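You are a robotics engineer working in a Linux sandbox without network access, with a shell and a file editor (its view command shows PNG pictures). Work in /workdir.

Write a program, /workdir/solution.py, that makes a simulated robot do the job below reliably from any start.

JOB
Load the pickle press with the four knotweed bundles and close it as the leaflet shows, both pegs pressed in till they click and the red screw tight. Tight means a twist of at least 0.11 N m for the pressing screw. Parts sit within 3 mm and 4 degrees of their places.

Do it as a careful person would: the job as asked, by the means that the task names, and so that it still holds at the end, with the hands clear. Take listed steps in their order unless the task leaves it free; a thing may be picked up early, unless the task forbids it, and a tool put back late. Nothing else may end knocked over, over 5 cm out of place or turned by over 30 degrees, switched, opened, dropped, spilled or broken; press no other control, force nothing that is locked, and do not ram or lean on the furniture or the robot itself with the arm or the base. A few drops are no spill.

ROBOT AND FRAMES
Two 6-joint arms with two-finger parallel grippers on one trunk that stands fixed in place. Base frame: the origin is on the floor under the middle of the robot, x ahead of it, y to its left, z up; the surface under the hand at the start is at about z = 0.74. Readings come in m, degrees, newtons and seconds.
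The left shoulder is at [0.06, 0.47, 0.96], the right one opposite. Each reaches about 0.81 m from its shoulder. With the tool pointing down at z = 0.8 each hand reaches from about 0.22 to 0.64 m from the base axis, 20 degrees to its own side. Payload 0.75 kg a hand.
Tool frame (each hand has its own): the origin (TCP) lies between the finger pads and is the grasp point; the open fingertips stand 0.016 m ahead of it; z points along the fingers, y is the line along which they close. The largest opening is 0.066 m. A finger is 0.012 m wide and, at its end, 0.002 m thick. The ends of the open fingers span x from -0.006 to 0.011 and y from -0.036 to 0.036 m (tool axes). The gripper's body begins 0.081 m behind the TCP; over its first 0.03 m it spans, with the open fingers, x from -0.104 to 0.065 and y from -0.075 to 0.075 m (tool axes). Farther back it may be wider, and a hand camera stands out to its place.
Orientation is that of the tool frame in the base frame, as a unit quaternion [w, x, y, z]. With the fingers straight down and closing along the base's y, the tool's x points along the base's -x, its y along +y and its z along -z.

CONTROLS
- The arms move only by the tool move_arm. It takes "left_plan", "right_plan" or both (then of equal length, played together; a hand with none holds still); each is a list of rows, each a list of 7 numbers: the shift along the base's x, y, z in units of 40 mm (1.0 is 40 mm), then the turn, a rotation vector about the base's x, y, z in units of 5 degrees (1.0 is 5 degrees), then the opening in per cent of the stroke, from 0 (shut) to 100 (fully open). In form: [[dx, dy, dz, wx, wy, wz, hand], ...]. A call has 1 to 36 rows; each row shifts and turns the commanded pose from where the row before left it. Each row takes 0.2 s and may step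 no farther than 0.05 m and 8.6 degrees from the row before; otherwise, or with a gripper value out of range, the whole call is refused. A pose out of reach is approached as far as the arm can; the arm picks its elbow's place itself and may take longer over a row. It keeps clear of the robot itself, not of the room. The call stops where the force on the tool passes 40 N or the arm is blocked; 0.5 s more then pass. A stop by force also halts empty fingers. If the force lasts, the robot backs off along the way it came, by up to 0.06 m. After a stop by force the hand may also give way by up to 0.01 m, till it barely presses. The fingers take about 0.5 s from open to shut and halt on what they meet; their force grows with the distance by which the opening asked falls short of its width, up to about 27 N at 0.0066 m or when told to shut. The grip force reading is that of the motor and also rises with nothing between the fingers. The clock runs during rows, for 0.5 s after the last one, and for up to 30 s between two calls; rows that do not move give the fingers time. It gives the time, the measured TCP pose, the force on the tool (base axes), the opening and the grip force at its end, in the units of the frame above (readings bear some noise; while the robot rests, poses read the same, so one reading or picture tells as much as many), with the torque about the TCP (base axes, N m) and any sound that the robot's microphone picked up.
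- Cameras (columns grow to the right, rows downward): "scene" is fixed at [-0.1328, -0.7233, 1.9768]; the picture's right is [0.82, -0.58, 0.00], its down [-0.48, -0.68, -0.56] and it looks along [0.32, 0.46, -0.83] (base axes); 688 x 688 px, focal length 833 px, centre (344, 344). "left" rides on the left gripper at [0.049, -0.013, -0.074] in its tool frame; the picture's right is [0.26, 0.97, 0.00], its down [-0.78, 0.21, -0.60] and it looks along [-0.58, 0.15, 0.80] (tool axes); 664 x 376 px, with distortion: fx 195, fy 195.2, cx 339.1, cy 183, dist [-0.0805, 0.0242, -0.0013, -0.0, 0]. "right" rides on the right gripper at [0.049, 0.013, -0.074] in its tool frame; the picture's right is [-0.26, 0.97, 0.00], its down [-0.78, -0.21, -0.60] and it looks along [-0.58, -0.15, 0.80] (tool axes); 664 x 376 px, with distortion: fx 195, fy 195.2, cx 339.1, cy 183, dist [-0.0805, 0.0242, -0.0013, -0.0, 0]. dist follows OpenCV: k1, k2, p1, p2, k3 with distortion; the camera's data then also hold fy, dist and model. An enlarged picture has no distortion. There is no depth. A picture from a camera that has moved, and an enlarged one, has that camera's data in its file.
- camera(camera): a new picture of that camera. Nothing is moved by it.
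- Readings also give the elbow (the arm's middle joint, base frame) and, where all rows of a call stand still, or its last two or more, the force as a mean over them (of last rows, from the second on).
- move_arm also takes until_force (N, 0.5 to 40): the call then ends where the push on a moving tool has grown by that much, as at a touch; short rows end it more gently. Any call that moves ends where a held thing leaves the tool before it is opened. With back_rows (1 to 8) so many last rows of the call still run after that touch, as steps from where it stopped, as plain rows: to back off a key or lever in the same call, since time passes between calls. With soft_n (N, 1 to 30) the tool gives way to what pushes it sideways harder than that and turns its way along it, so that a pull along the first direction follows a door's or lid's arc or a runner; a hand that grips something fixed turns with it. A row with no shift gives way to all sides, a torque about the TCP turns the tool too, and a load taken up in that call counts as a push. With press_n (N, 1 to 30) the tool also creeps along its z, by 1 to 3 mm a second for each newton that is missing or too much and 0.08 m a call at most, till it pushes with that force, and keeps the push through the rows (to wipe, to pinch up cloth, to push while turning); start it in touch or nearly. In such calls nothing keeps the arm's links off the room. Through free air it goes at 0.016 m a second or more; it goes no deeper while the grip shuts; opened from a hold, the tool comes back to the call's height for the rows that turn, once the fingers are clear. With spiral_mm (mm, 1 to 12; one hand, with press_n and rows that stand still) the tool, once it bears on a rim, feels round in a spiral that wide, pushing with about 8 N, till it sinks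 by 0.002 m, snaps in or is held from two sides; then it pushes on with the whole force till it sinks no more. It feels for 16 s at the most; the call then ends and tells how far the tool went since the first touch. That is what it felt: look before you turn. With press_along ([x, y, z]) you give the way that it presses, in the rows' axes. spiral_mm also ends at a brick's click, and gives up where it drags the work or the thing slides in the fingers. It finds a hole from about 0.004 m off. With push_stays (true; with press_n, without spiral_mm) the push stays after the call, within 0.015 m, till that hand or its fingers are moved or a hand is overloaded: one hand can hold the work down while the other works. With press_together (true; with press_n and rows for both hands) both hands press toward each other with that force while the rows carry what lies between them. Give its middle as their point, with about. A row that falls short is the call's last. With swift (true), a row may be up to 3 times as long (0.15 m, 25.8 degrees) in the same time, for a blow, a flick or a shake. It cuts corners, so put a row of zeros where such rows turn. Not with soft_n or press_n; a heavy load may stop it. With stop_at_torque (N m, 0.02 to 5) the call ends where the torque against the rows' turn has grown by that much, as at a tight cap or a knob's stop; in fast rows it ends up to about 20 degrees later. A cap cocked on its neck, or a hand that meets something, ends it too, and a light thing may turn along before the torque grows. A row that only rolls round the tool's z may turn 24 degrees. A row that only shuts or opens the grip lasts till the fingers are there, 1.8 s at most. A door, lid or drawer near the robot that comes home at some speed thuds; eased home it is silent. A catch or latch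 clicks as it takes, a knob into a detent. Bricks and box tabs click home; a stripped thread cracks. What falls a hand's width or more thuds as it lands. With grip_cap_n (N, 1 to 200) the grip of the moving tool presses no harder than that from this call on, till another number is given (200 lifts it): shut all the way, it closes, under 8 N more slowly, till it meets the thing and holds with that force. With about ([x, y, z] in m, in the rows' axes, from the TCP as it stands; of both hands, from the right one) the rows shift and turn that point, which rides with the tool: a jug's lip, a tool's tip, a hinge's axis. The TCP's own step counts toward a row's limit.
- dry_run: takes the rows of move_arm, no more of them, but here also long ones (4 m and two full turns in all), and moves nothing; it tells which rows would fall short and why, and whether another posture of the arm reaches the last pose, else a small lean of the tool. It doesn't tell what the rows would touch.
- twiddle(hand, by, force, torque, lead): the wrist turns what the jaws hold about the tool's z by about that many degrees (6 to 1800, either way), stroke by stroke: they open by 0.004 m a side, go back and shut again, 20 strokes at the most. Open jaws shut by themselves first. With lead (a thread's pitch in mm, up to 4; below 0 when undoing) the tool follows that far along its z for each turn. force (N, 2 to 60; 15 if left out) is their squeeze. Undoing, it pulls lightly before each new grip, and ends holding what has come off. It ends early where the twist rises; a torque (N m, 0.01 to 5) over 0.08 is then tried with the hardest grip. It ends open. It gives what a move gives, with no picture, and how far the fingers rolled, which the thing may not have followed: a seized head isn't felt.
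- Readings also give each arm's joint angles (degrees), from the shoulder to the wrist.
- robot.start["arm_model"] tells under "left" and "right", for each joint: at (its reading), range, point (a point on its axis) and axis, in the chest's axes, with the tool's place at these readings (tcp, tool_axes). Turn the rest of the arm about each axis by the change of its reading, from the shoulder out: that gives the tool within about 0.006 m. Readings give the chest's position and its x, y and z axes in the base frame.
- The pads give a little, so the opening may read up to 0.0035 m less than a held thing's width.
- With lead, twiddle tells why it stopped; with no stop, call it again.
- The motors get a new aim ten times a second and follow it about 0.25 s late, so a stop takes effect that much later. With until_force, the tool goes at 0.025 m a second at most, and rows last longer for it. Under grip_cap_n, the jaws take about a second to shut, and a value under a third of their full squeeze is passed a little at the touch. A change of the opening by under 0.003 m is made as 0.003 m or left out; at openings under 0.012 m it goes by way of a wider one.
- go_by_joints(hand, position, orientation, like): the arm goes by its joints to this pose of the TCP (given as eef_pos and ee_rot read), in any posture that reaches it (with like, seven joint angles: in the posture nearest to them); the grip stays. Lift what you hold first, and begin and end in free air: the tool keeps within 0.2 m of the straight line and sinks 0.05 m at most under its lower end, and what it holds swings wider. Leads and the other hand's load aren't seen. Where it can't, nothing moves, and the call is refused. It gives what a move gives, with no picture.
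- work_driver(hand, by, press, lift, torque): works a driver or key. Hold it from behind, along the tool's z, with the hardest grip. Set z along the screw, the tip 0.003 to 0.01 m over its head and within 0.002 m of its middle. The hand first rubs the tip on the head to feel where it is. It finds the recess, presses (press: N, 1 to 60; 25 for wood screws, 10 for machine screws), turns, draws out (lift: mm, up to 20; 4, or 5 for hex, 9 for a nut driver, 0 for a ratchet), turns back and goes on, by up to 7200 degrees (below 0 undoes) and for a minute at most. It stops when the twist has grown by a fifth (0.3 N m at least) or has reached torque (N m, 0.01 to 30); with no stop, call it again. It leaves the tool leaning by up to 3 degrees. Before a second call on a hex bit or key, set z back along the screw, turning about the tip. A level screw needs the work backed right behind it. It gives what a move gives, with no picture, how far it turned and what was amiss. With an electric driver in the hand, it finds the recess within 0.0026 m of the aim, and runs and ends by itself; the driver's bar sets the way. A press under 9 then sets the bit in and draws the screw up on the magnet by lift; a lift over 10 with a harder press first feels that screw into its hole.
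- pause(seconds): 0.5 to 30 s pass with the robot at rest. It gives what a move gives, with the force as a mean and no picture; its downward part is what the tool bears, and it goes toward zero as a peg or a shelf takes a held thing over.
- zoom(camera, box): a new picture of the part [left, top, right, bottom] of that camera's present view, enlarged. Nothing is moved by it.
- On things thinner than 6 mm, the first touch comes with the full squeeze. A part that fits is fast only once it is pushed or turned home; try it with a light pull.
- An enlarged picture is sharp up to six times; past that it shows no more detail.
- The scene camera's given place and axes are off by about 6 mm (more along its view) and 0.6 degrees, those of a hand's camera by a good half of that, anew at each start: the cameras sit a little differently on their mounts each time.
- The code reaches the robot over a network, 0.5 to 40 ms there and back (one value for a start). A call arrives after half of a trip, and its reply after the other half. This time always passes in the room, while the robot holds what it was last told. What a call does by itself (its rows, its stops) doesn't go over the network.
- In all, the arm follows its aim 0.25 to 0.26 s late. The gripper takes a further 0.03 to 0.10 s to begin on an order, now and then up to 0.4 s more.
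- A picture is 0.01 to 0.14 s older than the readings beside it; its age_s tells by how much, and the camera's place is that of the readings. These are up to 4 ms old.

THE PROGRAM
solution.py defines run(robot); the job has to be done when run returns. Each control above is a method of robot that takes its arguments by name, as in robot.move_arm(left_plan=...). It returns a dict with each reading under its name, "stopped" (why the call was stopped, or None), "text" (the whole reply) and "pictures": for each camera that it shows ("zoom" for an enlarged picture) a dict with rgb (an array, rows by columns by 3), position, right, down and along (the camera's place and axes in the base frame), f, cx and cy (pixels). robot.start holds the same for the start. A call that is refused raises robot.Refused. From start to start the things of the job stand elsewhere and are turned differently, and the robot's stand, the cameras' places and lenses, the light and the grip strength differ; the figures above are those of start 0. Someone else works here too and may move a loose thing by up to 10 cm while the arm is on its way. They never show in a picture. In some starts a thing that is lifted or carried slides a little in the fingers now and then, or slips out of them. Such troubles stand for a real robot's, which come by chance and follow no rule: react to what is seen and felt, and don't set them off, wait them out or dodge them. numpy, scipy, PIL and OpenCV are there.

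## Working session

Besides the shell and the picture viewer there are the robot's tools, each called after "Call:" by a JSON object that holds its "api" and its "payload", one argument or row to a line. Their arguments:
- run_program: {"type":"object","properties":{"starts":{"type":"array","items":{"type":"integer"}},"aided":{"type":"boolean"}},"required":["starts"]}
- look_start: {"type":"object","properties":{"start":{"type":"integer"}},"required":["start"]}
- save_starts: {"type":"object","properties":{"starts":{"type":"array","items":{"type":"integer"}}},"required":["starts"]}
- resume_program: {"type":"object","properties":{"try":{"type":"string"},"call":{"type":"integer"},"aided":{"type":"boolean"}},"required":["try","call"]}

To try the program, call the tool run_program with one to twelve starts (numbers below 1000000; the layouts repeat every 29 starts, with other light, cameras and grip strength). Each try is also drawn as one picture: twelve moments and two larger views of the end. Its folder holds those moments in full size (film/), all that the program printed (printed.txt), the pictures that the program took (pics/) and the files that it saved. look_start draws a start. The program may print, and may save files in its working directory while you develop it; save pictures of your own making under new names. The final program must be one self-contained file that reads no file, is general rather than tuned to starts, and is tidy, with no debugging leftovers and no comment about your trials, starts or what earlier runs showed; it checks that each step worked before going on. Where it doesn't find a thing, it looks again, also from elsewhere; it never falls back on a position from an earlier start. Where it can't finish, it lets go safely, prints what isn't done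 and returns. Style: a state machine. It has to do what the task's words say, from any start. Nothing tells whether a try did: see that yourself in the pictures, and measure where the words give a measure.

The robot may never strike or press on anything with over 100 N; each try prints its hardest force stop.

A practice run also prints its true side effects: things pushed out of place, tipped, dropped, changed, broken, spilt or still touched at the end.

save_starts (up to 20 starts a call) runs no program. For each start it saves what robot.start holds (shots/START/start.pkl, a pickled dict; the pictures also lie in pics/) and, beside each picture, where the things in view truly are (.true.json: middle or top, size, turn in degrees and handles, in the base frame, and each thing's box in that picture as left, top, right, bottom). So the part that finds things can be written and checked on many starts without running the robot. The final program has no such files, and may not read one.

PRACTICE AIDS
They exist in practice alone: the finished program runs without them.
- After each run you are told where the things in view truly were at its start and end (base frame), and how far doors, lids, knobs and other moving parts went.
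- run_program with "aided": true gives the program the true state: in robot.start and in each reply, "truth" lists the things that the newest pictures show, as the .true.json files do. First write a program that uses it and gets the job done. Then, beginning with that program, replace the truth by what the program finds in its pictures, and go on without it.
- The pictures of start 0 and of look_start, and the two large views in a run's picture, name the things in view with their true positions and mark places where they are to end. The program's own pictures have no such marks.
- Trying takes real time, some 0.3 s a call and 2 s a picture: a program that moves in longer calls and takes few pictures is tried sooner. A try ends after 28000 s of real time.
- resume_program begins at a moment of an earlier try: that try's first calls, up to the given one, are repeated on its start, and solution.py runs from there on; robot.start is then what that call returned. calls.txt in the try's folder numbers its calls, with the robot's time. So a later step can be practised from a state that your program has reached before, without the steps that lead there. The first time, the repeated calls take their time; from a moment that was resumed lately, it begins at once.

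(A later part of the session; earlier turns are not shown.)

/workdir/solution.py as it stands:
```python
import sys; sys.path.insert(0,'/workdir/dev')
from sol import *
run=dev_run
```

```bash
cd /workdir; head -c 29000 src/i_job.py
```

```text
# ---------------------------------------------------------------- the job

class Seat:
    """A place in the tub's frame (mm), with the poses in which a part may be brought there.

    entry: how far over the seat the part first meets the press; drops: heights from which it may be let fall
    """

    def __init__(self, x, z, entry, yaws=(0, 180), drops=(0,)):
        self.at, self.entry = shift(x, 0, z), entry
        self.poses = np.array([shift(x, 0, z + drop) @ spin(UP, yaw) for drop in drops for yaw in yaws])
        self.surcharges = 0.12 * np.repeat(drops, len(yaws))


ALL_ROUND = range(0, 360, 15)
GRID_SEAT = Seat(0, 4, 62)
BUNDLE_SEATS = [Seat(x, 21.7, 58, drops=(3, 6, 9, 14)) for x in (60.5, -60.5, 23, -23)]
PLATE_SEAT = Seat(0, 35.4, 31)
RIM_SEAT = Seat(0, 60.5, 5.5)
PEG_SEATS = [Seat(x, 78, 15.8, ALL_ROUND) for x in (LUG, -LUG)]
SCREW_SEAT = Seat(0, 108.5, 17.6, ALL_ROUND)
WING_GRASPS = [Grasp((0, 0, 0.6), 7, 56, 66, yaw) for yaw in (90, -90)]
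FINGERTIP_GRASPS = [Grasp((0, 0, 7.5), 0, 0, 0, yaw, lean) for yaw in range(0, 360, 30) for lean in (-24, -12, 0, 12, 24)]
THREAD_PITCH = 4 * MM
TIGHT = 0.17


class State(Enum):
    SURVEY = "find the parts"
    TUB = "stand the tub within easy reach"
    GRID = "put the grid into the tub"
    BUNDLES = "lay the four bundles on the grid"
    PLATE = "put the plate on the bundles"
    LID = "put the lid on"
    PEGS = "press both pegs in till they click"
    SCREW = "put the screw into the lid"
    TIGHTEN = "tighten the screw"
    CLEAR = "take the hands away"
    DONE = "nothing"


class PressJob(Worker):
    """Each state's handler does one piece of work and returns the next state, or raises a Setback.

    A part counts as fitted once it has the tub as its carrier.
    """

    PATIENCE = 16

    def __init__(self, robot):
        self.tub, self.lid = Thing("tub", TUB), Thing("lid", LID)
        self.grid, self.plate, self.screw = Thing("grid", GRID), Thing("plate", PLATE), Thing("screw", SCREW)
        self.bundles = [Thing("bundle", BUNDLE) for _ in BUNDLE_SEATS]
        self.pegs = [Thing("peg", PEG) for _ in PEG_SEATS]
        super().__init__(robot, [
            Thing("leaflet", LEAFLET), Thing("bundle board", BUNDLE_BOARD), Thing("press board", PRESS_BOARD),
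            self.tub, self.lid, self.grid, self.plate, self.screw, *self.bundles, *self.pegs])
        self.calibrated, self.clicked = set(), set()
        self.handlers = {
            State.SURVEY: self.survey, State.TUB: self.place_tub, State.GRID: self.fit_grid,
            State.BUNDLES: self.fit_bundle, State.PLATE: self.fit_plate, State.LID: self.fit_lid,
            State.PEGS: self.fit_peg, State.SCREW: self.fit_screw, State.TIGHTEN: self.tighten,
            State.CLEAR: self.clear}

    def run(self):
        state, setbacks = State.SURVEY, 0
        while state is not State.DONE and setbacks < self.PATIENCE:
            try:
                if setbacks:
                    self.recover()
                if state not in (State.SURVEY, State.CLEAR):
                    self.find()
                state, setbacks = self.handlers[state](), 0
            except (Setback, self.robot.Refused, np.linalg.LinAlgError) as trouble:
                print(f"Trying to {state.value}: {trouble}")
                setbacks += 1
        if state is State.DONE:
            print("The press is loaded and closed, both pegs have clicked and the screw is tight.")
        else:
            self.give_up(state)

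    def recover(self):
        """Get clear after a setback, in which the tub may have been nudged."""
        self.fumbles += 1
        if self.tub.known and self.tub.carrier is None:
            self.map.loosen(self.tub, spread((4, 4, 0), (0, 0, 2.5)))
        for hand in self.hands:
            if hand not in self.parked:
                with suppress(Setback):
                    self.retreat(hand)

    def give_up(self, state):
        for hand in self.hands:
            for _ in range(3):
                with suppress(Setback, self.robot.Refused):
                    if hand.load:
                        self.put_aside(hand)
                    self.park(hand)
        states = list(State)
        print("Not done: " + "; ".join(left.value for left in states[states.index(state):-2]))

    # -- steps common to all parts

    def loose(self, things):
        """Those things that are not fitted yet; if one of them is in a hand or in the tub, just that one."""
        things = [thing for thing in things if thing.carrier is not self.tub]
        return [thing for thing in things if thing.carrier
                or (abs(self.in_tub(thing)[:2, 3]) < [0.11, 0.054]).all()][:1] or things

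    def in_tub(self, thing):
        return inverse(self.tub.pose) @ thing.pose

    def vacant(self, seats, things):
        return [seat for seat in seats
                if not any(thing.carrier is self.tub and gap(thing.local, seat.at)[0] < 12 * MM for thing in things)]

    def easiest(self, things, seat):
        """The thing that is most easily brought to a seat."""
        def cost(thing):
            planner = Planner(self.room(thing), self.hands, GRASPS[thing.shape])
            takes = planner.takes(thing)
            return min(planner.direct(takes, puts).cost, 12 + takes.min())

        if len(things) == 1:
            return things[0]
        puts = Planner(self.room(), self.hands, GRASPS[things[0].shape]).puts(
            self.tub.pose @ seat.poses, seat.entry + 25, seat.surcharges)
        return min(things, key=cost)

    def over(self, hand, goal, height):
        """The tool pose that holds the load some mm over a pose in the tub's frame."""
        return raised(self.tub.pose @ goal @ inverse(hand.load.local), height)

    def post_watcher(self, hand, tool):
        """Bring the other hand to where it sees the tub, and the load with the tool at a pose. Returns that hand."""
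        watcher, at = self.other(hand), tool @ hand.load.local
        obstacles = hand.obstacles(tool)
        middle = (at[:3, 3] + apply(self.tub.pose, RIM_SEAT.at[:3, 3]) / 2) / 1.5
        tools, costs = self.posts(watcher, middle, Room(self.room_for(watcher).obstacles + obstacles))
        if len(tools) == 0:
            return None
        rays = unit(at[:3, 3] - (tools @ watcher.mount)[:, :3, 3])
        merits = (self.eyes.shares(watcher, tools, hand.load, at, obstacles[:-1])
                  + 1.5 * self.eyes.shares(watcher, tools, self.tub, self.tub.pose)
                  + np.minimum(norm(np.cross(rays, unit(at[:3, 3] - (tool @ hand.mount)[:3, 3]))), 0.85)
                  + 0.4 * np.minimum(abs(rays @ tool[:3, 1]), 0.5))
        self.travel(watcher, tools[(merits - costs).argmax()])
        self.look(watcher, self.tub)
        return watcher

    def sight(self, hand, watcher=None, hole=None):
        """Measure the load against the tub, or against a hole in it, with both hands' cameras."""
        cameras = [camera for camera in (watcher, hand) if camera]
        if hole is not None:
            there = [self.eyes.pinpoint(camera, self.tub, apply(self.tub.pose, hole)) for camera in cameras]
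        else:
            there = [hand.load is self.lid or self.eyes.observe(camera, self.tub) for camera in cameras]
        if not any(there):
            raise Setback("the tub is not to be seen")
        if not any([self.see_load(camera, hand) for camera in cameras]):
            raise Setback(f"the {hand.load.name} is not to be made out in the fingers")

    def hover(self, hand, watcher, goal, height, tolerance, hole=None):
        """Hold the load lined up (within a tolerance, mm) some mm over a pose in the tub's frame."""
        thing = hand.load
        marks = thing.shape.bounds if hole is None else np.array([thing.shape.points[:, 2].min() * UP, 0 * UP])
        for attempt in range(7):
            level = height + (0 if attempt else 9)
            self.settle(hand, self.over(hand, goal, level + 14), self.over(hand, goal, level), tries=min(2 + attempt, 4))
            self.sight(hand, watcher, hole)
            distance, angle = gap(inverse(hand.grasp.tool), thing.local)
            if distance > 5 * MM or angle > 7:
                self.fumbles -= 1
                raise Setback(f"the {thing.name} has slid in the fingers")
            misses = (apply(self.in_tub(thing), marks) - apply(goal, marks)) / MM - level * UP
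            if (attempt or tolerance > 2) and abs(misses * [1, 1, 0.3]).max() < tolerance * (0.85 + 0.15 * attempt):
                return
        raise Setback(f"the {thing.name} could not be lined up")

    def bring(self, thing, seat, margin, tolerance, hole=None):
        """Fetch a thing and hold it a margin (mm) short of entering at its seat.

        Returns the hand, the watching hand if there is one, and the pose aimed at in the tub's frame.
        """
        plan = self.fetch(thing, self.tub.pose @ seat.poses, seat.entry + 25, seat.surcharges)
        hand, goal = plan.hand, seat.poses[plan.choice]
        height = seat.entry + margin - (goal[2, 3] - seat.at[2, 3]) / MM
        watcher = None if thing.shape is BUNDLE else self.post_watcher(hand, self.over(hand, goal, height))
        if not watcher:
            self.park(self.other(hand))
        if thing is not self.lid or not watcher:
            self.face(hand, self.tub, self.over(hand, goal, height + 20))
            self.look(hand, self.tub)
        self.travel(hand, self.over(hand, goal, height + 25))
        self.hover(hand, watcher, goal, height, tolerance, hole)
        return hand, watcher, goal

    def enter_tub(self, hand, goal, heights):
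        """Lower the load into the tub through some heights (mm) over its goal."""
        if self.lower(hand, self.over(hand, goal, 0), heights) > heights[-1] + 4:
            self.line(hand, raised(hand.pose, 15))
            raise Setback(f"the {hand.load.name} caught on the tub")

    def sits(self, thing, hand, seat, within):
        """Look at a part that was let go at its seat. Tells whether it is within (mm, degrees) of it."""
        local = self.in_tub(thing)
        flat = moved(spin(UP, yaw_of(local)), np.r_[local[:2, 3], seat.at[2, 3]])
        self.map.enter(thing, self.tub.pose @ flat, spread((1.5, 1.5, 0.5), (0.7, 0.7, 1.5)), self.tub, self.tub)
        self.map.loosen(self.tub, spread((1, 1, 0), (0, 0, 0.6)))
        if not (self.eyes.observe(hand, self.tub) and self.eyes.observe(hand, thing)):
            return False
        distance, angle = min((gap(thing.local, seat.at @ spin(UP, yaw)) for yaw in (0, 180)), key=lambda off: off[1])
        return distance < within[0] * MM and angle < within[1]

    def review(self, thing, hand, seat, within):
        """Count a part as fitted if it is seen to sit in its place."""
        self.face(hand, thing, hand.pose)
        if not self.sits(thing, hand, seat, within):
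            self.map.enter(thing, thing.pose, spread(1, 1), beside=thing)
            raise Setback(f"the {thing.name} does not sit in its place")

    def fit_flat(self, thing, seat):
        """Put the grid or the plate into the tub, down to where it rests."""
        hand, _, goal = self.bring(thing, seat, 11, 1.1)
        self.enter_tub(hand, goal, seat.entry - np.array([0, 6, 14]))
        self.see_load(hand, hand)
        if angle_between(self.in_tub(thing)[:3, 2], UP) > 5:
            raise Setback(f"the {thing.name} is askew")
        heights = [height for height in (34, 20, 10, 4, 0, -3, -6, -9) if height < seat.entry - 14]
        if self.lower(hand, self.over(hand, goal, 0), heights) > 6:
            raise Setback(f"the {thing.name} stuck on the way down")
        self.let_go(hand)
        self.review(thing, hand, seat, (4.5, 3.5))

    # -- states

    def survey(self):
        for hand in self.hands:
            if hand not in self.calibrated:
                if not hand.calibrate() and self.fumbles < 4:
                    self.line(hand, moved(hand.pose, 0.025 * X))
                    raise Setback(f"the {hand.name} camera could not make out its fingers")
                self.calibrated.add(hand)
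        self.find()
        return State.TUB

    def efforts(self, sites):
        """How awkward the rest of the job would be with the tub at each of some sites."""
        home = pose(at=TABLE * UP)
        steps = [(self.grid, GRID_SEAT), *zip(self.bundles, BUNDLE_SEATS), (self.plate, PLATE_SEAT),
                 (self.lid, RIM_SEAT), *zip(self.pegs, PEG_SEATS), (self.screw, SCREW_SEAT)]
        wings = np.array([SCREW_SEAT.at @ spin(UP, yaw) @ WING_GRASPS[0].tool for yaw in (0, 120, 240)])
        total = np.minimum(2 * np.min([strain(hand, sites[:, None] @ wings, 50) for hand in self.hands], (0, 2)), 60)
        total += 10 * np.exp(-self.room(self.tub).leeway(apply(sites, TUB.skin)) / (25 * MM))
        for thing, seat in steps:
            planner = Planner(Room([(TUB, home)]), self.hands, GRASPS[thing.shape])
            takes = np.minimum(Planner(self.room(thing), self.hands, planner.grasps).takes(thing), 8)
            goals = seat.poses[-2:] if len(seat.poses) < 12 else seat.poses[::2]
            fits = np.array([planner.misfits[g] + planner.place_cost(home @ goals[0], g) if np.isfinite(misfit)
                             else np.inf for g, misfit in enumerate(planner.misfits)])
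            usable = np.isfinite(fits)
            tools = sites[:, None, None] @ goals[:, None] @ planner.tools[usable]
            costs = [strain(hand, tools, seat.entry + 25) + (fits + take)[usable] for hand, take in zip(self.hands, takes)]
            total += np.minimum(np.min(costs, (0, 2, 3)), 30)
        return total

    def place_tub(self):
        tub = self.tub
        sites = self.stages(tub, range(-110, 81, 27), range(-90, 91, 30), 20)
        sites = sites[:len(sites) // 2]
        efforts = self.efforts(np.vstack([tub.pose[None], sites]))
        extra = efforts - efforts.min()
        if tub.carrier is None and extra[0] < 6:
            return State.GRID
        sites = np.vstack([sites, sites @ spin(UP, 180)])
        plan = self.fetch(tub, sites, 32, np.tile(extra[1:], 2))
        self.set_down(plan.hand, sites[plan.choice])
        self.face(plan.hand, tub, plan.hand.pose)
        self.look(plan.hand, tub)
        return State.GRID

    def fit_grid(self):
        self.fit_flat(self.grid, GRID_SEAT)
        return State.BUNDLES

    def fit_bundle(self):
        seats, bundles = self.vacant(BUNDLE_SEATS, self.bundles), self.loose(self.bundles)
        if not seats:
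            return State.PLATE
        seat = seats[0]
        if bundles[0].carrier is None and len(bundles) == 1:
            x = self.in_tub(bundles[0])[0, 3]
            seat = min(seats, key=lambda seat: abs(seat.at[0, 3] - x)) if abs(x) < 0.08 else seat
        bundle = self.easiest(bundles, seat)
        hand, _, goal = self.bring(bundle, seat, 7, 2.5)
        self.enter_tub(hand, goal, (44, 28, 14))
        self.sight(hand)
        for tries_left in (3, 2, 1, 0):
            self.settle(hand, self.over(hand, goal, 9), self.over(hand, goal, 0.5), within=0.8 * MM, tries=4)
            tool = hand.pose
            self.release(hand)
            if self.sits(bundle, hand, seat, (1.7, 2.8)) or not tries_left:
                break
            if hand.arm.grip(0) < hand.grasp.width - 6 * MM:
                hand.arm.grip(hand.grasp.width + RELEASE)
                break
            self.hold(hand, bundle, inverse(hand.pose) @ bundle.pose)
            goal = pose(goal[:3, :3], seat.at[:3, 3])
        self.line(hand, backed(tool, 45))
        self.review(bundle, hand, seat, (2.6, 3.8))
        return State.BUNDLES

    def fit_plate(self):
        self.fit_flat(self.plate, PLATE_SEAT)
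        return State.LID

    def lid_is_down(self):
        """Whether all of the lid's lip has sunk into the tub."""
        corners = apply(self.in_tub(self.lid), block(79, 49, (0, 0)))
        return corners[:, 2].max() < RIM_SEAT.at[2, 3] + 2.7 * MM

    def fit_lid(self):
        tub, lid = self.tub, self.lid
        hand, watcher, goal = self.bring(lid, RIM_SEAT, 10, 1.3)
        self.line(hand, self.over(hand, goal, 5))
        for _ in range(3):
            hand.arm.feel(-hand.local[2, :3], 8, 4)
            self.check(hand)
            self.map.loosen(lid, spread(0.5, 1))
            self.sight(hand, watcher)
            if self.lid_is_down():
                break
        else:
            self.map.loosen(tub, spread((7, 7, 0), (0, 0, 3)))
            self.line(hand, raised(hand.pose, 30))
            self.travel(hand, moved(hand.pose, 0.13 * unit((hand.arm.shoulder - hand.pose[:3, 3]) * [1, 1, 0])))
            raise Setback("the lid did not sink into the tub")
        self.let_go(hand)
        self.map.loosen(lid, spread(1, 0.7))
        seen = [self.eyes.observe(camera, lid) for camera in (watcher, hand) if camera]
        if not (any(seen) and self.lid_is_down()):
            raise Setback("the lid does not sit in its place")
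        level = moved(spin(UP, yaw_of(lid.pose @ inverse(goal))), np.r_[lid.pose[:2, 3], tub.pose[2, 3]])
        self.map.enter(tub, level, spread((1, 1, 1.5), 0.7), beside=lid)
        tub.shape = LIDDED_TUB
        self.things.remove(lid)
        return State.PEGS

    def plug(self, thing, seat):
        """Bring a peg or the screw to its hole and put its tip in. Returns what bring does."""
        hole = seat.at[:3, 3] + (seat.entry * MM + thing.shape.points[:, 2].min()) * UP
        hand, watcher, goal = self.bring(thing, seat, 5, 0.7, hole)
        for _ in range(3):
            heights = seat.entry - np.array([0, 3, 6, 9])
            if self.lower(hand, self.over(hand, goal, 0), heights) < seat.entry - 3.5:
                return hand, watcher, goal
            self.hover(hand, watcher, goal, seat.entry + 5, 0.7, hole)
        raise Setback(f"the {thing.name} did not find its hole")

    def push_till_click(self, hand, target, start):
        """Push down from a height (mm) over a tool pose, harder and harder. Tells whether a click was heard."""
        hand.arm.heard = ""
        for height in np.arange(start, -20, -3.0):
            self.line(hand, raised(target, height))
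            if "snap" in hand.arm.heard or "click" in hand.arm.heard or hand.arm.lag()[2] < -17 * MM:
                break
        hand.arm.resync()
        return "snap" in hand.arm.heard or "click" in hand.arm.heard

    def stand_in_hole(self, thing, seat, hand, watcher):
        """Let go of a peg or the screw in its hole, and see that it stands there."""
        self.let_go(hand)
        local = self.in_tub(thing)
        upright = moved(spin(UP, yaw_of(local)), np.r_[seat.at[:2, 3], local[2, 3]])
        self.map.enter(thing, self.tub.pose @ upright, spread((0.7, 0.7, 2.5), 2.5), beside=self.tub, carrier=self.tub)
        self.map.loosen(self.tub, spread((3, 3, 0), (0, 0, 2)))
        seen = [self.eyes.observe(camera, self.tub) and self.eyes.observe(camera, thing)
                for camera in (watcher, hand) if camera]
        return any(seen) and gap(thing.local, seat.at)[0] < 12 * MM

    def press_peg(self, peg):
        """Press a peg that stands in its hole home with the fingertips."""
        planner = Planner(self.room(peg), self.hands, FINGERTIP_GRASPS)
        costs = planner.takes(peg)
        if np.isinf(costs.min()):
            raise Setback("no hand can press on the peg")
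        h, g = np.unravel_index(costs.argmin(), costs.shape)
        hand, tips = self.hands[h], planner.tools[g]
        self.park(self.other(hand))
        self.face(hand, self.tub, raised(peg.pose @ tips, 50))
        self.look(hand, self.tub)
        hand.arm.grip(2 * MM)
        self.travel(hand, raised(peg.pose @ tips, 26))
        self.look(hand, self.tub)
        self.settle(hand, raised(peg.pose @ tips, 24), raised(peg.pose @ tips, 10))
        clicked = self.push_till_click(hand, peg.pose @ tips, 0)
        depth = (peg.pose @ tips)[2, 3] - hand.pose[2, 3]
        self.line(hand, raised(hand.pose, 45))
        peg.local = moved(peg.local, -depth * UP)
        self.map.loosen(peg, spread((0.5, 0.5, 2), 1))
        self.map.loosen(self.tub, spread((3, 3, 0), (0, 0, 2)))
        self.look(hand, self.tub)
        if not clicked and not (self.eyes.observe(hand, peg) and peg.local[2, 3] < PEG_SEATS[0].at[2, 3] + 2 * MM):
            raise Setback("the peg did not click")
        self.clicked.add(peg)

    def fit_peg(self):
        standing = [peg for peg in self.pegs if peg.carrier is self.tub and peg not in self.clicked]
        seats = self.vacant(PEG_SEATS, self.pegs)
        if standing:
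            self.press_peg(standing[0])
        elif seats:
            peg = self.easiest(self.loose(self.pegs), seats[0])
            hand, watcher, goal = self.plug(peg, seats[0])
            if self.push_till_click(hand, self.over(hand, goal, 0), seats[0].entry - 12):
                self.clicked.add(peg)
            if not self.stand_in_hole(peg, seats[0], hand, watcher) and peg not in self.clicked:
                self.map.forget(peg)
                raise Setback("the peg does not stand in its hole")
        return State.PEGS if standing or seats else State.SCREW

    def fit_screw(self):
        hand, watcher, goal = self.plug(self.screw, SCREW_SEAT)
        if self.lower(hand, self.over(hand, goal, 0), (5, 2, -1, -4, -7), give=4) > 5:
            raise Setback("the screw stuck in its hole")
        hand.arm.resync()
        if not self.stand_in_hole(self.screw, SCREW_SEAT, hand, watcher):
            self.map.forget(self.screw)
            raise Setback("the screw does not stand in its hole")
        return State.TIGHTEN

    def screw_axis(self):
        return self.tub.pose @ moved(spin(UP, yaw_of(self.screw.local)), self.screw.local[2, 3] * UP)

    def tighten(self):
        """Turn the screw by its wings, half a turn at a time, till it holds against the twist."""
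        tub, screw = self.tub, self.screw
        options = [(strain(hand, self.screw_axis() @ grasp.tool, 50), hand, grasp.tool) for hand in self.hands
                   for grasp in WING_GRASPS
                   if -166 < hand.arm.postures(hand.as_read(self.screw_axis() @ grasp.tool))[5] < 16]
        if not options:
            raise Setback("no hand reaches the screw from above")
        _, hand, wings = min(options, key=lambda option: option[0])
        arm = hand.arm
        self.park(self.other(hand))
        self.retreat(hand)
        arm.grip(Arm.OPEN)
        self.face(hand, tub, raised(self.screw_axis() @ wings, 50))
        self.look(hand, tub)
        self.travel(hand, raised(self.screw_axis() @ wings, 42))
        self.look(hand, tub)
        self.map.loosen(screw, spread((0.3, 0.3, 1), (0.5, 0.5, 3)))
        if not self.eyes.observe(hand, screw):
            raise Setback("the screw is not to be made out")
        self.settle(hand, raised(self.screw_axis() @ wings, 36), raised(self.screw_axis() @ wings, 21))
        push = 2 * MM
        for _ in range(14):
            self.line(hand, self.screw_axis() @ wings)
            if abs(arm.grip(0) - 55.5 * MM) > 3 * MM:
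                arm.grip(Arm.OPEN)
                raise Setback("the fingers did not close on the screw's wings")
            start, before = arm.posture[5], tub.pose
            held = inverse(hand.pose) @ screw.pose
            degrees = min(180, 140 - start)
            tight = arm.twist(arm.commanded @ shift(x=2.6), degrees, THREAD_PITCH * degrees / 360 + push, TIGHT)
            at = hand.pose @ held
            arm.grip(Arm.OPEN)
            self.map.loosen(tub, spread((2, 2, 0), (0, 0, 5)))
            self.look(hand, tub)
            along = (yaw_of(before) - yaw_of(tub.pose) + 180) % 360 - 180
            sunk = THREAD_PITCH * (arm.posture[5] - start - along) / 360
            screw.local = moved(spin(UP, yaw_of(inverse(tub.pose) @ at)), (screw.local[2, 3] - sunk) * UP)
            self.map.loosen(screw, spread((0.3, 0.3, 1), (0.5, 0.5, 2)))
            self.eyes.observe(hand, screw)
            if tight and screw.local[2, 3] < SCREW_SEAT.at[2, 3] - 7 * MM:
                self.line(hand, raised(hand.pose, 45))
                return State.CLEAR
            push = min(push + 4 * MM * (along > 5), 10 * MM)
            wings = wings if arm.posture[5] < 16 else spin(UP, 180) @ wings
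            self.check(hand, arm.follow([arm.postures(hand.as_read(raised(self.screw_axis() @ wings, 3)))]))
        raise Setback("the screw does not get tight")

    def clear(self):
        for hand in self.hands:
            self.park(hand)
        return State.DONE


def run(robot):
    PressJob(robot).run()
```

```bash
cd /workdir; tail -c +29001 src/i_job.py; cat dev/hook.py dev/build.py dev/brief.sh
```

```text
"""development logging: wraps robot and some methods; exec'd in the solution's namespace"""
import os, time, pickle, builtins
np.set_printoptions(precision=2,suppress=True,linewidth=170)
class Dev:
    truth={}; keys=set(); n=0; calls=0; clock=0; log=None; keep=True; t0=time.time()
def say(*a):
    if Dev.log is None: Dev.log=open('dev.txt','w')
    builtins.print('[%d %.0f]'%(Dev.calls,Dev.clock),*a,file=Dev.log,flush=True)
KIND={'pickle press tub':TUB,'drain grid':GRID,'pressing plate':PLATE,'pickle press lid':LID,'knotweed bundle':BUNDLE,'locking peg':PEG,'pressing screw':SCREW,'knotweed bundle board':BUNDLE_BOARD,'pickle press board':PRESS_BOARD,'pickle press leaflet':LEAFLET}
def truth_pose(t):
    sh=KIND[t['name']]; R=spin(UP,t['yaw'])
    if t['tilt']>45 and sh is not BUNDLE: R=R@spin(X,t['tilt'])
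    T=moved(R,np.array(t['centre']))
    if sh is BUNDLE or (sh is PEG and t['tilt']>45): return T
    if sh is PEG: return T@shift(z=8)
    if sh is SCREW: return T@shift(z=15.5)
    return T@shift(z=-t['size'][2]*500)
def versus(shape,at):
    shape=TUB if shape is LIDDED_TUB else shape
    c=[truth_pose(t) for t in Dev.truth.get(shape,[])]
    if not c: return ''
    T=min(c,key=lambda T:norm(T[:3,3]-at[:3,3])); p=at@shift(z=-8) if shape is PEG and T[2,2]>.99 and at[2,2]<.5 else at
    return 'err %s yaw %.1f'%(((p[:3,3]-T[:3,3])*1000).round(1),(yaw_of(at)-yaw_of(T)+90)%180-90)
class Spy:
    def __init__(s,r): s.r=r; s.start=r.start; s.Refused=r.Refused; s.take(r.start)
    def take(s,r):
        Dev.clock=r.get('clock',Dev.clock); new={}
        for t in r.get('truth') or []:
            if t['name'] in KIND: new.setdefault(KIND[t['name']],[]).append(t)
        for k,v in new.items():
            old=[o for o in Dev.truth.get(k,[]) if all(norm(np.subtract(o['centre'],t['centre']))>.015 for t in v)]
            Dev.truth[k]=(v+old)[:{BUNDLE:4,PEG:2}.get(k,1)]
        if r.get('stopped'): say('STOP',r['stopped'])
        if 'out of reach' in r.get('text',''): say('REACH',[l for l in r['text'].split('\n') if 'out of reach' in l][0][-150:])
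        for k in r:
            if k not in Dev.keys and not any(x in k for x in ('times','allow','mean force','stopped in')): Dev.keys.add(k); Dev.calls and say('KEY',k,str(r[k])[:200])
        for l in r.get('text','').split('\n'):
            if any(x in l.lower() for x in ('sound','click','thud','crack','micro','hear')): say('SOUND',l[:200])
        return r
    def __getattr__(s,n):
        def f(**k):
            r=getattr(s.r,n)(**k); Dev.calls+=1; return s.take(r)
        return f
def snap(view,items,tag):
    im=view.rgb[...,::-1].copy()
    im[(view.hidden>0)&((np.add.outer(np.arange(im.shape[0]),np.arange(im.shape[1]))%12)==0)]=(160,60,0)
    for sh,T,col in items:
        P,n,hole=view.outline(sh,T,4)
        for x,y in np.round(view.pixels(P)).astype(int): im[y:y+2,x:x+1]=col
    os.makedirs('v',exist_ok=True); cv2.imwrite('v/%04d_%s.jpg'%(Dev.calls,tag.replace(' ','_')),im,[1,88])
def wrap_method(cls,name,after):
    old=getattr(cls,name)
    def new(self,*a,**k):
        r=old(self,*a,**k); after(self,r,*a,**k); return r
    setattr(cls,name,new)
def _m(self,fit,camera,thing,expected,prior,span,swing,*a,**k):
    Dev.lastfit,Dev.lastexp,Dev.lastprior=fit,expected,prior
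    if fit is None: return say(' measure',camera.name,thing.name,'not in view')
    say(' measure %s %s span %.0f/%.0f match %.2f shown %.2f surp %.1f'%(camera.name,thing.name,span*1000,swing,fit.match,fit.shown,fit.surprise),(fit.twist*np.r_[[1000]*3,[57.3]*3]).round(1),versus(thing.shape,fit.pose))
    if Dev.keep and not thing.known: snap(fit.view,[(thing.shape,expected,(0,200,255)),(thing.shape,fit.pose,(0,0,255))],camera.name+'_'+thing.name)
wrap_method(Eyes,'measure',_m)
wrap_method(Eyes,'confirm',lambda s,r,cam,t,at: say('confirm',t.name,r,at[:3,3].round(3)))
wrap_method(Eyes,'candidates',lambda s,r,*a: say('cands',np.array([x[0] for x in r[:8]]),'t %.0f'%(time.time()-Dev.t0)))
wrap_method(Hand,'calibrate',lambda s,r: say('calib',s.name,r,(twist_to(s.rated_mount,s.mount)*np.r_[[1000]*3,[57.3]*3]).round(2)))
_SH={n:v for n,v in list(globals().items()) if isinstance(v,Shape)}
def checkpoint(obj,tag):
    class P(pickle.Pickler):
        def persistent_id(s,o):
            if isinstance(o,Spy): return 'robot'
            if isinstance(o,Shape): return [n for n,v in _SH.items() if v is o][0]
    with open('ck_%s_%d.pkl'%(tag,Dev.calls),'wb') as f: P(f).dump((obj,Dev.calls,Dev.truth))
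def restore(robot,path):
    class U(pickle.Unpickler):
        def persistent_load(s,p): return robot if p=='robot' else _SH[p]
    obj,Dev.calls,Dev.truth=U(open(path,'rb')).load(); return obj
def rel(tub,t):
    T=inverse(tub.pose)@t.pose
    return '%s yaw %.1f tilt %.1f'%((T[:3,3]*1000).round(1),(yaw_of(T)+90)%180-90,angle_between(T[:3,2],UP))
def _tw(a,b): return (twist_to(a,b)*np.r_[[1000]*3,[57.3]*3]).round(1)
wrap_method(Arm,'grip',lambda s,r,o: say('grip',s.side,'%.1f -> %.1f'%(o*1000,r*1000),s.reply[s.side+'_grasp_force']))
wrap_method(Worker,'line',lambda s,r,h,t: say('line',h.name,h.pose[:3,3].round(4)*1000,'lag',(h.arm.lag()*1000).round(1),'F',h.arm.force,'w %.1f'%(h.arm.width*1000)))
wrap_method(Worker,'settle',lambda s,r,h,*a,**k: say('settle',h.name,'lag',(h.arm.lag()*1000).round(1),'trim',h.arm.trim.round(1)))
wrap_method(Worker,'travel',lambda s,r,h,t: say('travel',h.name,t[:3,3].round(3),'q',h.arm.posture.round(),'bias',_tw(np.eye(4),h.local)))
wrap_method(Worker,'take',lambda s,r,p,t: say('TOOK',t.name,p.hand.name,'yaw lean roll',p.grasp.yaw,p.grasp.lean,p.grasp.roll,'cost %.1f'%p.cost))
wrap_method(Worker,'see_load',lambda s,r,c,h: say('inhand',c.name,r,_tw(inverse(h.grasp.tool),h.load.local)))
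def photo(w,name,at,r=.12,tag='photo'):
    cam=w.scene if name=='scene' else [h for h in w.hands if h.name==name][0]
    b=cam.box_around(at+block(1000*r,1000*r,500*r))
    if b is not None: snap(cam.view(b),[],tag)
def all_things():
    return [Thing(n,s) for n,s in [('leaflet',LEAFLET),('bboard',BUNDLE_BOARD),('pboard',PRESS_BOARD),('tub',TUB),('lid',LID),('grid',GRID),('plate',PLATE),('screw',SCREW)]+[('bundle%d'%i,BUNDLE) for i in range(4)]+[('peg%d'%i,PEG) for i in range(2)]]

_absorb=Map.absorb
def _ab(s,fit,*a): Dev.absorbed=fit; _absorb(s,fit,*a)
Map.absorb=_ab
def _pp(self,r,h,t,p):
    f=Dev.absorbed
    if not r: return say(' pinpoint',h.name,'failed')
    say(' pinpoint %s match %.2f surp %.1f'%(h.name,f.match,f.surprise),(f.twist*np.r_[[1000]*3,[57.3]*3]).round(1))
    if Dev.keep: snap(f.view,[(t.shape,f.pose,(0,0,255))],h.name+'_pin')
wrap_method(Eyes,'pinpoint',_pp)

def _obs(self,r,cam,t):
    if Dev.lastfit is None: return
    f=Dev.absorbed if r else Dev.lastfit
    if f is not Dev.lastfit: say('  refit %s match %.2f surp %.1f'%(t.name,f.match,f.surprise),(f.twist*np.r_[[1000]*3,[57.3]*3]).round(1),versus(t.shape,f.pose))
    if not r: say('  UNSEEN',cam.name,t.name)
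    if Dev.keep: snap(f.view,[(t.shape,Dev.lastexp,(0,200,255)),(t.shape,f.pose,(0,0,255))],cam.name+'_'+t.name+('' if r else '_BAD'))
    if not r or f is not Dev.lastfit or f.match<t.shape.fair-.05:
        v=f.view; os.makedirs('o',exist_ok=True)
        pickle.dump(dict(png=cv2.imencode('.png',v.rgb)[1],hidden=np.packbits(v.hidden),focal=v.focal,centre=v.centre,camera=v.camera,blockers=v.blockers,shape=[n for n,x in _SH.items() if x is t.shape][0],exp=Dev.lastexp,prior=Dev.lastprior,tool=t.carrier.pose if isinstance(t.carrier,Hand) else None,truth=Dev.truth.get(TUB if t.shape is LIDDED_TUB else t.shape)),open('o/%04d_%s_%s.pkl'%(Dev.calls,cam.name,t.name.replace(' ','_')),'wb'))
wrap_method(Eyes,'observe',_obs)
def true_rel(job,t):
    """truth of the nearest such thing in the true tub's frame"""
    if not Dev.truth.get(TUB) or not Dev.truth.get(t.shape): return ''
    tub=truth_pose(Dev.truth[TUB][0]); tub=tub if tub[:3,0]@job.tub.pose[:3,0]>0 else tub@spin(UP,180)
    me=job.in_tub(t); c=min(Dev.truth[t.shape],key=lambda x:norm((inverse(tub)@truth_pose(x))[:3,3]-me[:3,3])); T=inverse(tub)@truth_pose(c)
    return 'TRUE %s yaw %.0f tilt %s'%((T[:3,3]*1000).round(1),(yaw_of(T)+90)%180-90,c['tilt'])
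wrap_method(PressJob,'sight',lambda s,r,h,*a: say('SIGHT',h.load.name,rel(s.tub,h.load),true_rel(s,h.load)))
wrap_method(PressJob,'post_watcher',lambda s,r,h,t: say('WATCHER',r and r.name))
wrap_method(PressJob,'efforts',lambda s,r,sites: say('EFFORTS',r[0].round(1),r.min().round(1),sites[r.argmin()][:2,3].round(3),yaw_of(sites[r.argmin()]).round(),'now',sites[0][:2,3].round(3),yaw_of(sites[0]).round(),len(r)))
wrap_method(PressJob,'stand_in_hole',lambda s,r,t,*a: say('STANDS',r,t.name,rel(s.tub,t),true_rel(s,t)))
wrap_method(PressJob,'push_till_click',lambda s,r,*a: say('CLICK',r))
wrap_method(Arm,'twist',lambda s,r,*a: say('TWIST',r,s.posture.round(),'M',s.moment,'F',s.force))
wrap_method(Arm,'feel',lambda s,r,*a: say('FEEL',s.trouble))
wrap_method(Worker,'lower',lambda s,r,*a,**k: say('lowered %.1f'%r))
wrap_method(Planner,'direct',lambda s,r,*a: say('direct %.1f'%r.cost))
wrap_method(Planner,'relay',lambda s,r,*a: say('relay %.1f'%r.cost))
wrap_method(PressJob,'sits',lambda s,r,t,*a: say('REVIEW',r,t.name,rel(s.tub,t),true_rel(s,t)))
import builtins,traceback
def print(*a): say('PRINT',*a); builtins.print('[%d]'%Dev.calls,*a) if Dev.loud or a[0].startswith(('Not done','The press')) else None
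Dev.loud=False; Dev.lastfit=None
def _logged(job,state,f):
    def g():
        say('STATE',state.name,'t %.0f cpu %.0f'%(time.time()-Dev.t0,time.process_time()))
        hs=job.handlers; job.handlers=None; checkpoint((job,state),state.name); job.handlers=hs
        if state is Dev.until: raise SystemExit
        return f()
    return g
Dev.until=None; PressJob.PATIENCE=7
def dev_run(robot,until=None,ck=None):
    robot=Spy(robot); Dev.until=until; first=State.SURVEY
    job=PressJob(robot) if ck is None else None
    if ck: job,first=restore(robot,ck); job.handlers={k:getattr(job,v) for k,v in _HANDLERS.items()}
    job.handlers={k:_logged(job,k,f) for k,f in job.handlers.items()}
    if ck: job.handlers[State.SURVEY]=lambda: first
    try: job.run()
    except SystemExit: pass
    except Exception: say('CRASH',traceback.format_exc()); builtins.print(traceback.format_exc()[-600:])
    say('END t %.0f cpu %.0f'%(time.time()-Dev.t0,time.process_time()))
_HANDLERS=dict(zip(State,'survey place_tub fit_grid fit_bundle fit_plate fit_lid fit_peg fit_screw tighten clear'.split()))
import glob,sys
src=''.join(open(f).read() for f in sorted(glob.glob('/workdir/src/?_*.py')))
if 'final' in sys.argv: open('/workdir/solution.py','w').write(src)
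else:
    open('/workdir/dev/sol.py','w').write(src+'\n\n'+open('/workdir/dev/hook.py').read())
    exp=[a for a in sys.argv[1:] if a.endswith('.py')]
    open('/workdir/solution.py','w').write("import sys; sys.path.insert(0,'/workdir/dev')\nfrom sol import *\n"+(open(exp[0]).read() if exp else 'run=dev_run\n'))
#!/bin/bash
# brief.sh RUN [pattern]
grep -E "${2:-STATE|PRINT|STOP|REACH|CRASH|REVIEW|STANDS|CLICK|EFFORTS|TOOK|END}" /workdir/runs/$1/dev.txt | sed 's/Trying to [^:]*: //' | cut -c1-${3:-150}
```

```bash
cd /workdir; ls runs | tail -8; for s in 4 2 12 1; do echo == $s; dev/brief.sh 044_start$s "REVIEW|TOOK bundle|SIGHT bundle" 150; done
```

```text
042_start1
042_start4
043_start1
043_start4
044_start1
044_start12
044_start2
044_start4
== 4
[125 173] REVIEW True grid [-1.2  1.   4. ] yaw 0.2 tilt 0.2 TRUE [-1.  0.  4.] yaw 0 tilt 0
[139 214] TOOK bundle left yaw lean roll -90 0 -23 cost 3.3
[147 230] SIGHT bundle [61.2  0.2 93.4] yaw -0.1 tilt 0.9 TRUE [60.  1. 94.] yaw 1 tilt 5
[152 236] SIGHT bundle [60.4 -0.6 38.1] yaw -0.4 tilt 0.5 TRUE [60.  0. 39.] yaw 1 tilt 5
[157 242] REVIEW True bundle [62.  -0.5 21.6] yaw 0.7 tilt 0.3 TRUE [62.  0. 22.] yaw 1 tilt 0
[161 247] REVIEW True bundle [62.2 -0.7 21.5] yaw 0.9 tilt 0.2 TRUE [62.  0. 22.] yaw 1 tilt 0
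[176 288] TOOK bundle left yaw lean roll 90 0 -23 cost 4.1
[183 301] SIGHT bundle [-59.5  -2.3  96.4] yaw 0.7 tilt 1.0 TRUE [-59.  -4.  97.] yaw 2 tilt 3
[188 307] SIGHT bundle [-59.9  -0.8  86.8] yaw -0.3 tilt 0.1 TRUE [-60.  -3.  87.] yaw 1 tilt 2
[193 312] SIGHT bundle [-60.6  -0.2  40.5] yaw 0.1 tilt 0.6 TRUE [-60.  -2.  42.] yaw 2 tilt 2
[200 321] REVIEW True bundle [-61.3  -0.7  21.6] yaw 1.4 tilt 0.3 TRUE [-61.  -3.  22.] yaw 1 tilt 0
[204 325] REVIEW False bundle [-61.   -2.6  21.6] yaw 1.3 tilt 0.2 TRUE [-62.  -3.  22.] yaw 2 tilt 0
== 2
[124 137] REVIEW True grid [0.1 1.2 4. ] yaw 0.2 tilt 0.2 TRUE [0.2 1.  4. ] yaw 0 tilt 0
[142 180] TOOK bundle left yaw lean roll -90 0 -23 cost 3.5
[150 196] SIGHT bundle [61.7 -0.2 94.7] yaw -0.2 tilt 0.3 TRUE [61.2 -1.8 95. ] yaw 2 tilt 1
[155 201] SIGHT bundle [60.3  0.6 37.4] yaw -0.0 tilt 0.8 TRUE [59.2 -1.4 38. ] yaw 2 tilt 1
[161 212] REVIEW False bundle [60.3  0.4 21.7] yaw 0.3 tilt 0.0 TRUE [60.2 -1.6 22. ] yaw 2 tilt 0
[165 217] REVIEW False bundle [60.6  0.8 21.7] yaw 0.1 tilt 0.0 TRUE [62.4 -1.1 22. ] yaw 2 tilt 0
[169 222] REVIEW False bundle [61.1 -0.6 21.7] yaw 0.0 tilt 0.0 TRUE [62.9 -3.2 22. ] yaw 2 tilt 0
[176 233] REVIEW False bundle [61.   1.3 21.7] yaw 0.1 tilt 0.0 TRUE [62.1 -2.  22. ] yaw 2 tilt 0
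[180 238] REVIEW True bundle [61.9  0.5 21.7] yaw 1.2 tilt 0.4 TRUE [62.4 -1.1 22. ] yaw 2 tilt 0
[197 285] TOOK bundle left yaw lean roll -90 0 -23 cost 3.8
[204 300] SIGHT bundle [-60.2  -2.3  96.7] yaw 1.0 tilt 0.3 TRUE [-59.9  -1.6  97. ] yaw 0 tilt 124
[209 306] SIGHT bundle [-60.1  -1.3  87. ] yaw -0.0 tilt 0.5 TRUE [-59.7  -0.6  88. ] yaw -1 tilt 124
[214 311] SIGHT bundle [-63.1   1.1  37.6] yaw -0.3 tilt 0.6 TRUE [-62.1   2.   39. ] yaw -1 tilt 123
[221 320] REVIEW True bundle [-59.8  -0.9  21.6] yaw 1.7 tilt 0.2 TRUE [-59.4  -0.7  22. ] yaw 3 tilt 123
[225 324] REVIEW True bundle [-59.   -0.5  21.7] yaw 2.6 tilt 0.4 TRUE [-58.2   0.1  22. ] yaw 4 tilt 123
[241 364] TOOK bundle left yaw lean roll 90 0 0 cost 1.8
[248 375] SIGHT bundle [21.6 -1.7 94.6] yaw 0.1 tilt 0.5 TRUE [21.6  0.5 96. ] yaw 0 tilt 1
[253 380] SIGHT bundle [20.6 -1.2 37.1] yaw -0.2 tilt 0.2 TRUE [20.8  1.7 39. ] yaw 0 tilt 1
[260 389] REVIEW False bundle [22.2  4.  21.6] yaw -0.3 tilt 0.2 TRUE [22.6  5.4 22. ] yaw 1 tilt 0
[268 400] REVIEW False bundle [21.1 -0.8 21.5] yaw 1.2 tilt 0.1 TRUE [21.6  0.5 22. ] yaw 3 tilt 0
[276 412] REVIEW False bundle [23.4 -1.8 18. ] yaw -0.2 tilt 3.3 TRUE [21.8  1.5 22. ] yaw 3 tilt 1
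[284 424] REVIEW False bundle [19.4  2.7 21.5] yaw -0.3 tilt 0.2 TRUE [18.3  4.3 22. ] yaw 1 tilt 0
[288 428] REVIEW False bundle [24.6  4.7 21.7] yaw -0.1 tilt 0.0 TRUE [25.3  3.8 22. ] yaw 0 tilt 0
[305 473] TOOK bundle left yaw lean roll -90 -8 0 cost 3.2
[313 490] SIGHT bundle [21.9 -1.3 94.3] yaw 0.5 tilt 0.2 TRUE [21.  -2.4 94. ] yaw 0 tilt 4
[318 496] SIGHT bundle [21.9 -0.2 38.9] yaw -0.1 tilt 0.8 TRUE [20.2 -1.2 39. ] yaw 0 tilt 4
[322 502] REVIEW False bundle [22.9  0.4 21.7] yaw -0.4 tilt 0.0 TRUE [21.2 -1.4 22. ] yaw -1 tilt 0
[330 513] REVIEW False bundle [23.3 -2.1 21.6] yaw -1.3 tilt 0.1 TRUE [22.7 -3.8 22. ] yaw -1 tilt 0
[335 518] REVIEW True bundle [22.2  0.7 21.5] yaw 0.2 tilt 0.1 TRUE [21.4 -0.5 22. ] yaw 1 tilt 0
[339 523] REVIEW False bundle [20.9  2.1 21.5] yaw 0.1 tilt 0.2 TRUE [19.8  1.9 22. ] yaw 0 tilt 0
[354 551] TOOK bundle left yaw lean roll -90 0 0 cost 3.9
[362 562] SIGHT bundle [21.2 -0.5 94.3] yaw 0.4 tilt 0.3 TRUE [20.6  0.7 95. ] yaw 1 tilt 1
[367 568] SIGHT bundle [21.2 -1.7 84.5] yaw 0.1 tilt 0.2 TRUE [21.4 -0.5 86. ] yaw 0 tilt 1
[372 574] SIGHT bundle [21.9 -0.4 38.9] yaw -0.3 tilt 0.2 TRUE [21.8  1.5 41. ] yaw 0 tilt 1
[379 583] REVIEW True bundle [21.8 -0.3 21.5] yaw -0.4 tilt 0.2 TRUE [21.6  0.5 22. ] yaw 0 tilt 0
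[383 588] REVIEW True bundle [22.   1.5 21.6] yaw 0.2 tilt 0.1 TRUE [21.6  0.5 22. ] yaw 1 tilt 0
[400 624] TOOK bundle left yaw lean roll -90 0 0 cost 1.7
[407 638] SIGHT bundle [-22.9  -2.9  91.7] yaw 1.3 tilt 0.7 TRUE [-23.5  -0.1  95. ] yaw 2 tilt 2
[416 649] SIGHT bundle [-24.2  -0.4  96. ] yaw 0.7 tilt 0.4 TRUE [-24.9   3.2 101. ] yaw 1 tilt 2
[421 654] SIGHT bundle [-22.2   0.6  39.2] yaw -0.3 tilt 0.3 TRUE [-22.7   3.8  44. ] yaw 0 tilt 2
[427 662] REVIEW True bundle [-24.4   0.5  21.4] yaw -0.0 tilt 0.2 TRUE [-23.9   3.   22. ] yaw 1 tilt 0
[431 668] REVIEW False bundle [-24.    3.7  21.6] yaw 0.3 tilt 0.1 TRUE [-23.9   3.   22. ] yaw 1 tilt 0
[446 706] TOOK bundle left yaw lean roll -90 0 0 cost 3.5
[454 717] SIGHT bundle [-21.6   0.   96.1] yaw 1.0 tilt 0.6 TRUE [-22.1   1.6  97. ] yaw 1 tilt 1
[459 724] SIGHT bundle [-24.   -0.2  85.5] yaw 0.0 tilt 0.2 TRUE [-24.3   1.1  87. ] yaw 0 tilt 1
[464 729] SIGHT bundle [-22.3  -1.4  41. ] yaw 0.2 tilt 0.3 TRUE [-22.4   0.7  43. ] yaw 0 tilt 1
[468 733] REVIEW True bundle [-22.4   0.6  21.6] yaw -0.6 tilt 0.1 TRUE [-23.1   1.8  22. ] yaw 0 tilt 0
[472 738] REVIEW False bundle [-22.8   2.7  21.6] yaw -0.4 tilt 0.1 TRUE [-23.1   1.8  22. ] yaw 0 tilt 0
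[487 774] TOOK bundle left yaw lean roll -90 0 0 cost 2.9
[495 784] SIGHT bundle [-24.9  -1.   94.1] yaw 0.7 tilt 0.8 TRUE [-25.5   0.3  95. ] yaw 1 tilt 1
[500 791] SIGHT bundle [-22.8  -1.8  86.5] yaw -0.0 tilt 0.3 TRUE [-22.6  -0.3  88. ] yaw 0 tilt 0
[505 796] SIGHT bundle [-23.6  -0.4  42.2] yaw 0.0 tilt 0.4 TRUE [-23.1   1.8  44. ] yaw 0 tilt 0
[509 800] REVIEW True bundle [-22.9   0.9  21.5] yaw -0.3 tilt 0.1 TRUE [-23.1   1.8  22. ] yaw 0 tilt 0
[513 805] REVIEW True bundle [-23.3  -0.1  21.5] yaw -0.1 tilt 0.2 TRUE [-23.1   1.8  22. ] yaw 0 tilt 0
[652 948] REVIEW False plate [ 0.8  0.9 31.4] yaw 0.4 tilt 4.5 TRUE [ 0.2  1.  35.5] yaw 1 tilt 0
== 12
[181 216] REVIEW True grid [-1.6  0.2  4. ] yaw 0.1 tilt 0.1 TRUE [-1.4  0.1  4. ] yaw 0 tilt 0
[197 258] TOOK bundle left yaw lean roll 90 8 -23 cost 2.8
[205 278] SIGHT bundle [61.6  1.2 92.6] yaw -1.5 tilt 4.1 TRUE [61.1  0.3 97. ] yaw 0 tilt 4
[209 283] SIGHT bundle [61.5 -1.9 87.2] yaw 0.2 tilt 0.7 TRUE [60.1 -3.1 91. ] yaw 2 tilt 4
[214 289] SIGHT bundle [60.4 -0.6 38. ] yaw 0.1 tilt 0.5 TRUE [58.1 -0.8 42. ] yaw 2 tilt 4
[220 296] REVIEW False bundle [57.8 -1.1 21.4] yaw 0.7 tilt 0.1 TRUE [56.1 -0.9 22. ] yaw 1 tilt 0
[225 301] REVIEW False bundle [62.5 -0.  21.5] yaw -1.0 tilt 0.2 TRUE [61.  -1.8 22. ] yaw -2 tilt 0
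[231 308] REVIEW True bundle [59.9 -1.2 21.5] yaw 0.1 tilt 0.2 TRUE [58.2 -1.5 22. ] yaw 0 tilt 0
[235 312] REVIEW True bundle [58.7 -1.3 21.6] yaw -0.7 tilt 0.2 TRUE [58.2 -1.5 22. ] yaw -1 tilt 0
[251 354] TOOK bundle left yaw lean roll -90 0 -23 cost 3.8
[258 366] SIGHT bundle [-58.6  -5.1  94.6] yaw 0.1 tilt 0.6 TRUE [-57.5  -4.3  95. ] yaw 2 tilt 1
[261 368] SIGHT bundle [-60.4  -1.1  86.8] yaw 0.0 tilt 0.5 TRUE [-59.2  -0.6  87. ] yaw 2 tilt 1
[266 373] SIGHT bundle [-59.8   0.4  41.5] yaw 0.4 tilt 0.6 TRUE [-58.2   1.5  42. ] yaw 3 tilt 1
[270 377] REVIEW True bundle [-61.   -0.3  21.7] yaw 1.2 tilt 0.2 TRUE [-61.8   1.2  22. ] yaw 2 tilt 0
[274 381] REVIEW True bundle [-61.8   0.1  21.8] yaw 2.1 tilt 0.3 TRUE [-62.6   0.6  22. ] yaw 2 tilt 0
[291 423] TOOK bundle left yaw lean roll -90 0 0 cost 1.7
[299 439] SIGHT bundle [23.8 -4.4 97. ] yaw 0.1 tilt 0.5 TRUE [23.9 -2.9 98. ] yaw 0 tilt 1
[302 441] SIGHT bundle [22.6 -1.6 86.5] yaw 0.2 tilt 0.4 TRUE [21.4  0.2 88. ] yaw 0 tilt 1
[307 446] SIGHT bundle [22.1 -1.6 38.9] yaw -0.2 tilt 0.4 TRUE [21.4  0.2 41. ] yaw -1 tilt 0
[312 454] REVIEW False bundle [22.9  0.3 21.7] yaw 0.0 tilt 0.0 TRUE [21.6  1.6 22. ] yaw -1 tilt 0
[319 466] REVIEW False bundle [21.6 -0.4 21.7] yaw 0.0 tilt 0.0 TRUE [20.   0.4 22. ] yaw 0 tilt 0
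[323 471] REVIEW False bundle [23.4  0.1 21.7] yaw 0.1 tilt 0.0 TRUE [20.8  1.  22. ] yaw 0 tilt 0
[328 476] REVIEW False bundle [21.   0.9 21.5] yaw 0.8 tilt 0.0 TRUE [20.   0.4 22. ] yaw 1 tilt 0
[332 482] REVIEW True bundle [21.4 -0.2 21.6] yaw 1.3 tilt 0.1 TRUE [20.8  1.  22. ] yaw 1 tilt 0
[349 518] TOOK bundle left yaw lean roll 90 -8 0 cost 1.8
[357 535] SIGHT bundle [-23.3  -3.1  95. ] yaw 0.4 tilt 0.2 TRUE [-25.   -0.5  98. ] yaw 0 tilt 0
[360 537] SIGHT bundle [-24.2  -2.2  85.6] yaw 0.0 tilt 0.4 TRUE [-25.6   0.3  89. ] yaw 0 tilt 0
[365 543] SIGHT bundle [-24.9  -2.1  39. ] yaw 0.1 tilt 0.2 TRUE [-26.2   1.1  42. ] yaw 0 tilt 0
[372 552] REVIEW True bundle [-23.5   0.7  21.4] yaw 0.1 tilt 0.3 TRUE [-25.4   1.7  22. ] yaw 0 tilt 0
[376 556] REVIEW True bundle [-24.8  -0.8  21.6] yaw -0.3 tilt 0.1 TRUE [-25.4   1.7  22. ] yaw -1 tilt 0
[441 643] REVIEW True plate [-0.1 -0.6 35.3] yaw 0.0 tilt 0.3 TRUE [-1.  -2.  35.5] yaw 0 tilt 0
== 1
[101 136] REVIEW True grid [0.2 0.1 4.1] yaw 0.0 tilt 0.1 TRUE [1. 0. 4.] yaw 1 tilt 0
[118 181] TOOK bundle left yaw lean roll -90 -16 -23 cost 4.7
[138 212] SIGHT bundle [ 61.2  -2.7 102.4] yaw 1.4 tilt 3.2 TRUE [62.  1. 99.] yaw 2 tilt 1
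[168 265] TOOK bundle left yaw lean roll -90 0 0 cost 7.1
[194 312] TOOK bundle left yaw lean roll -90 0 0 cost 6.7
[222 361] TOOK bundle left yaw lean roll 90 0 0 cost 9.8
[250 418] TOOK bundle left yaw lean roll 90 -16 -23 cost 5.9
[264 442] SIGHT bundle [61.6 -6.7 99.7] yaw -0.2 tilt 0.1 TRUE [ 58.  -3. 101.] yaw 2 tilt 5
```

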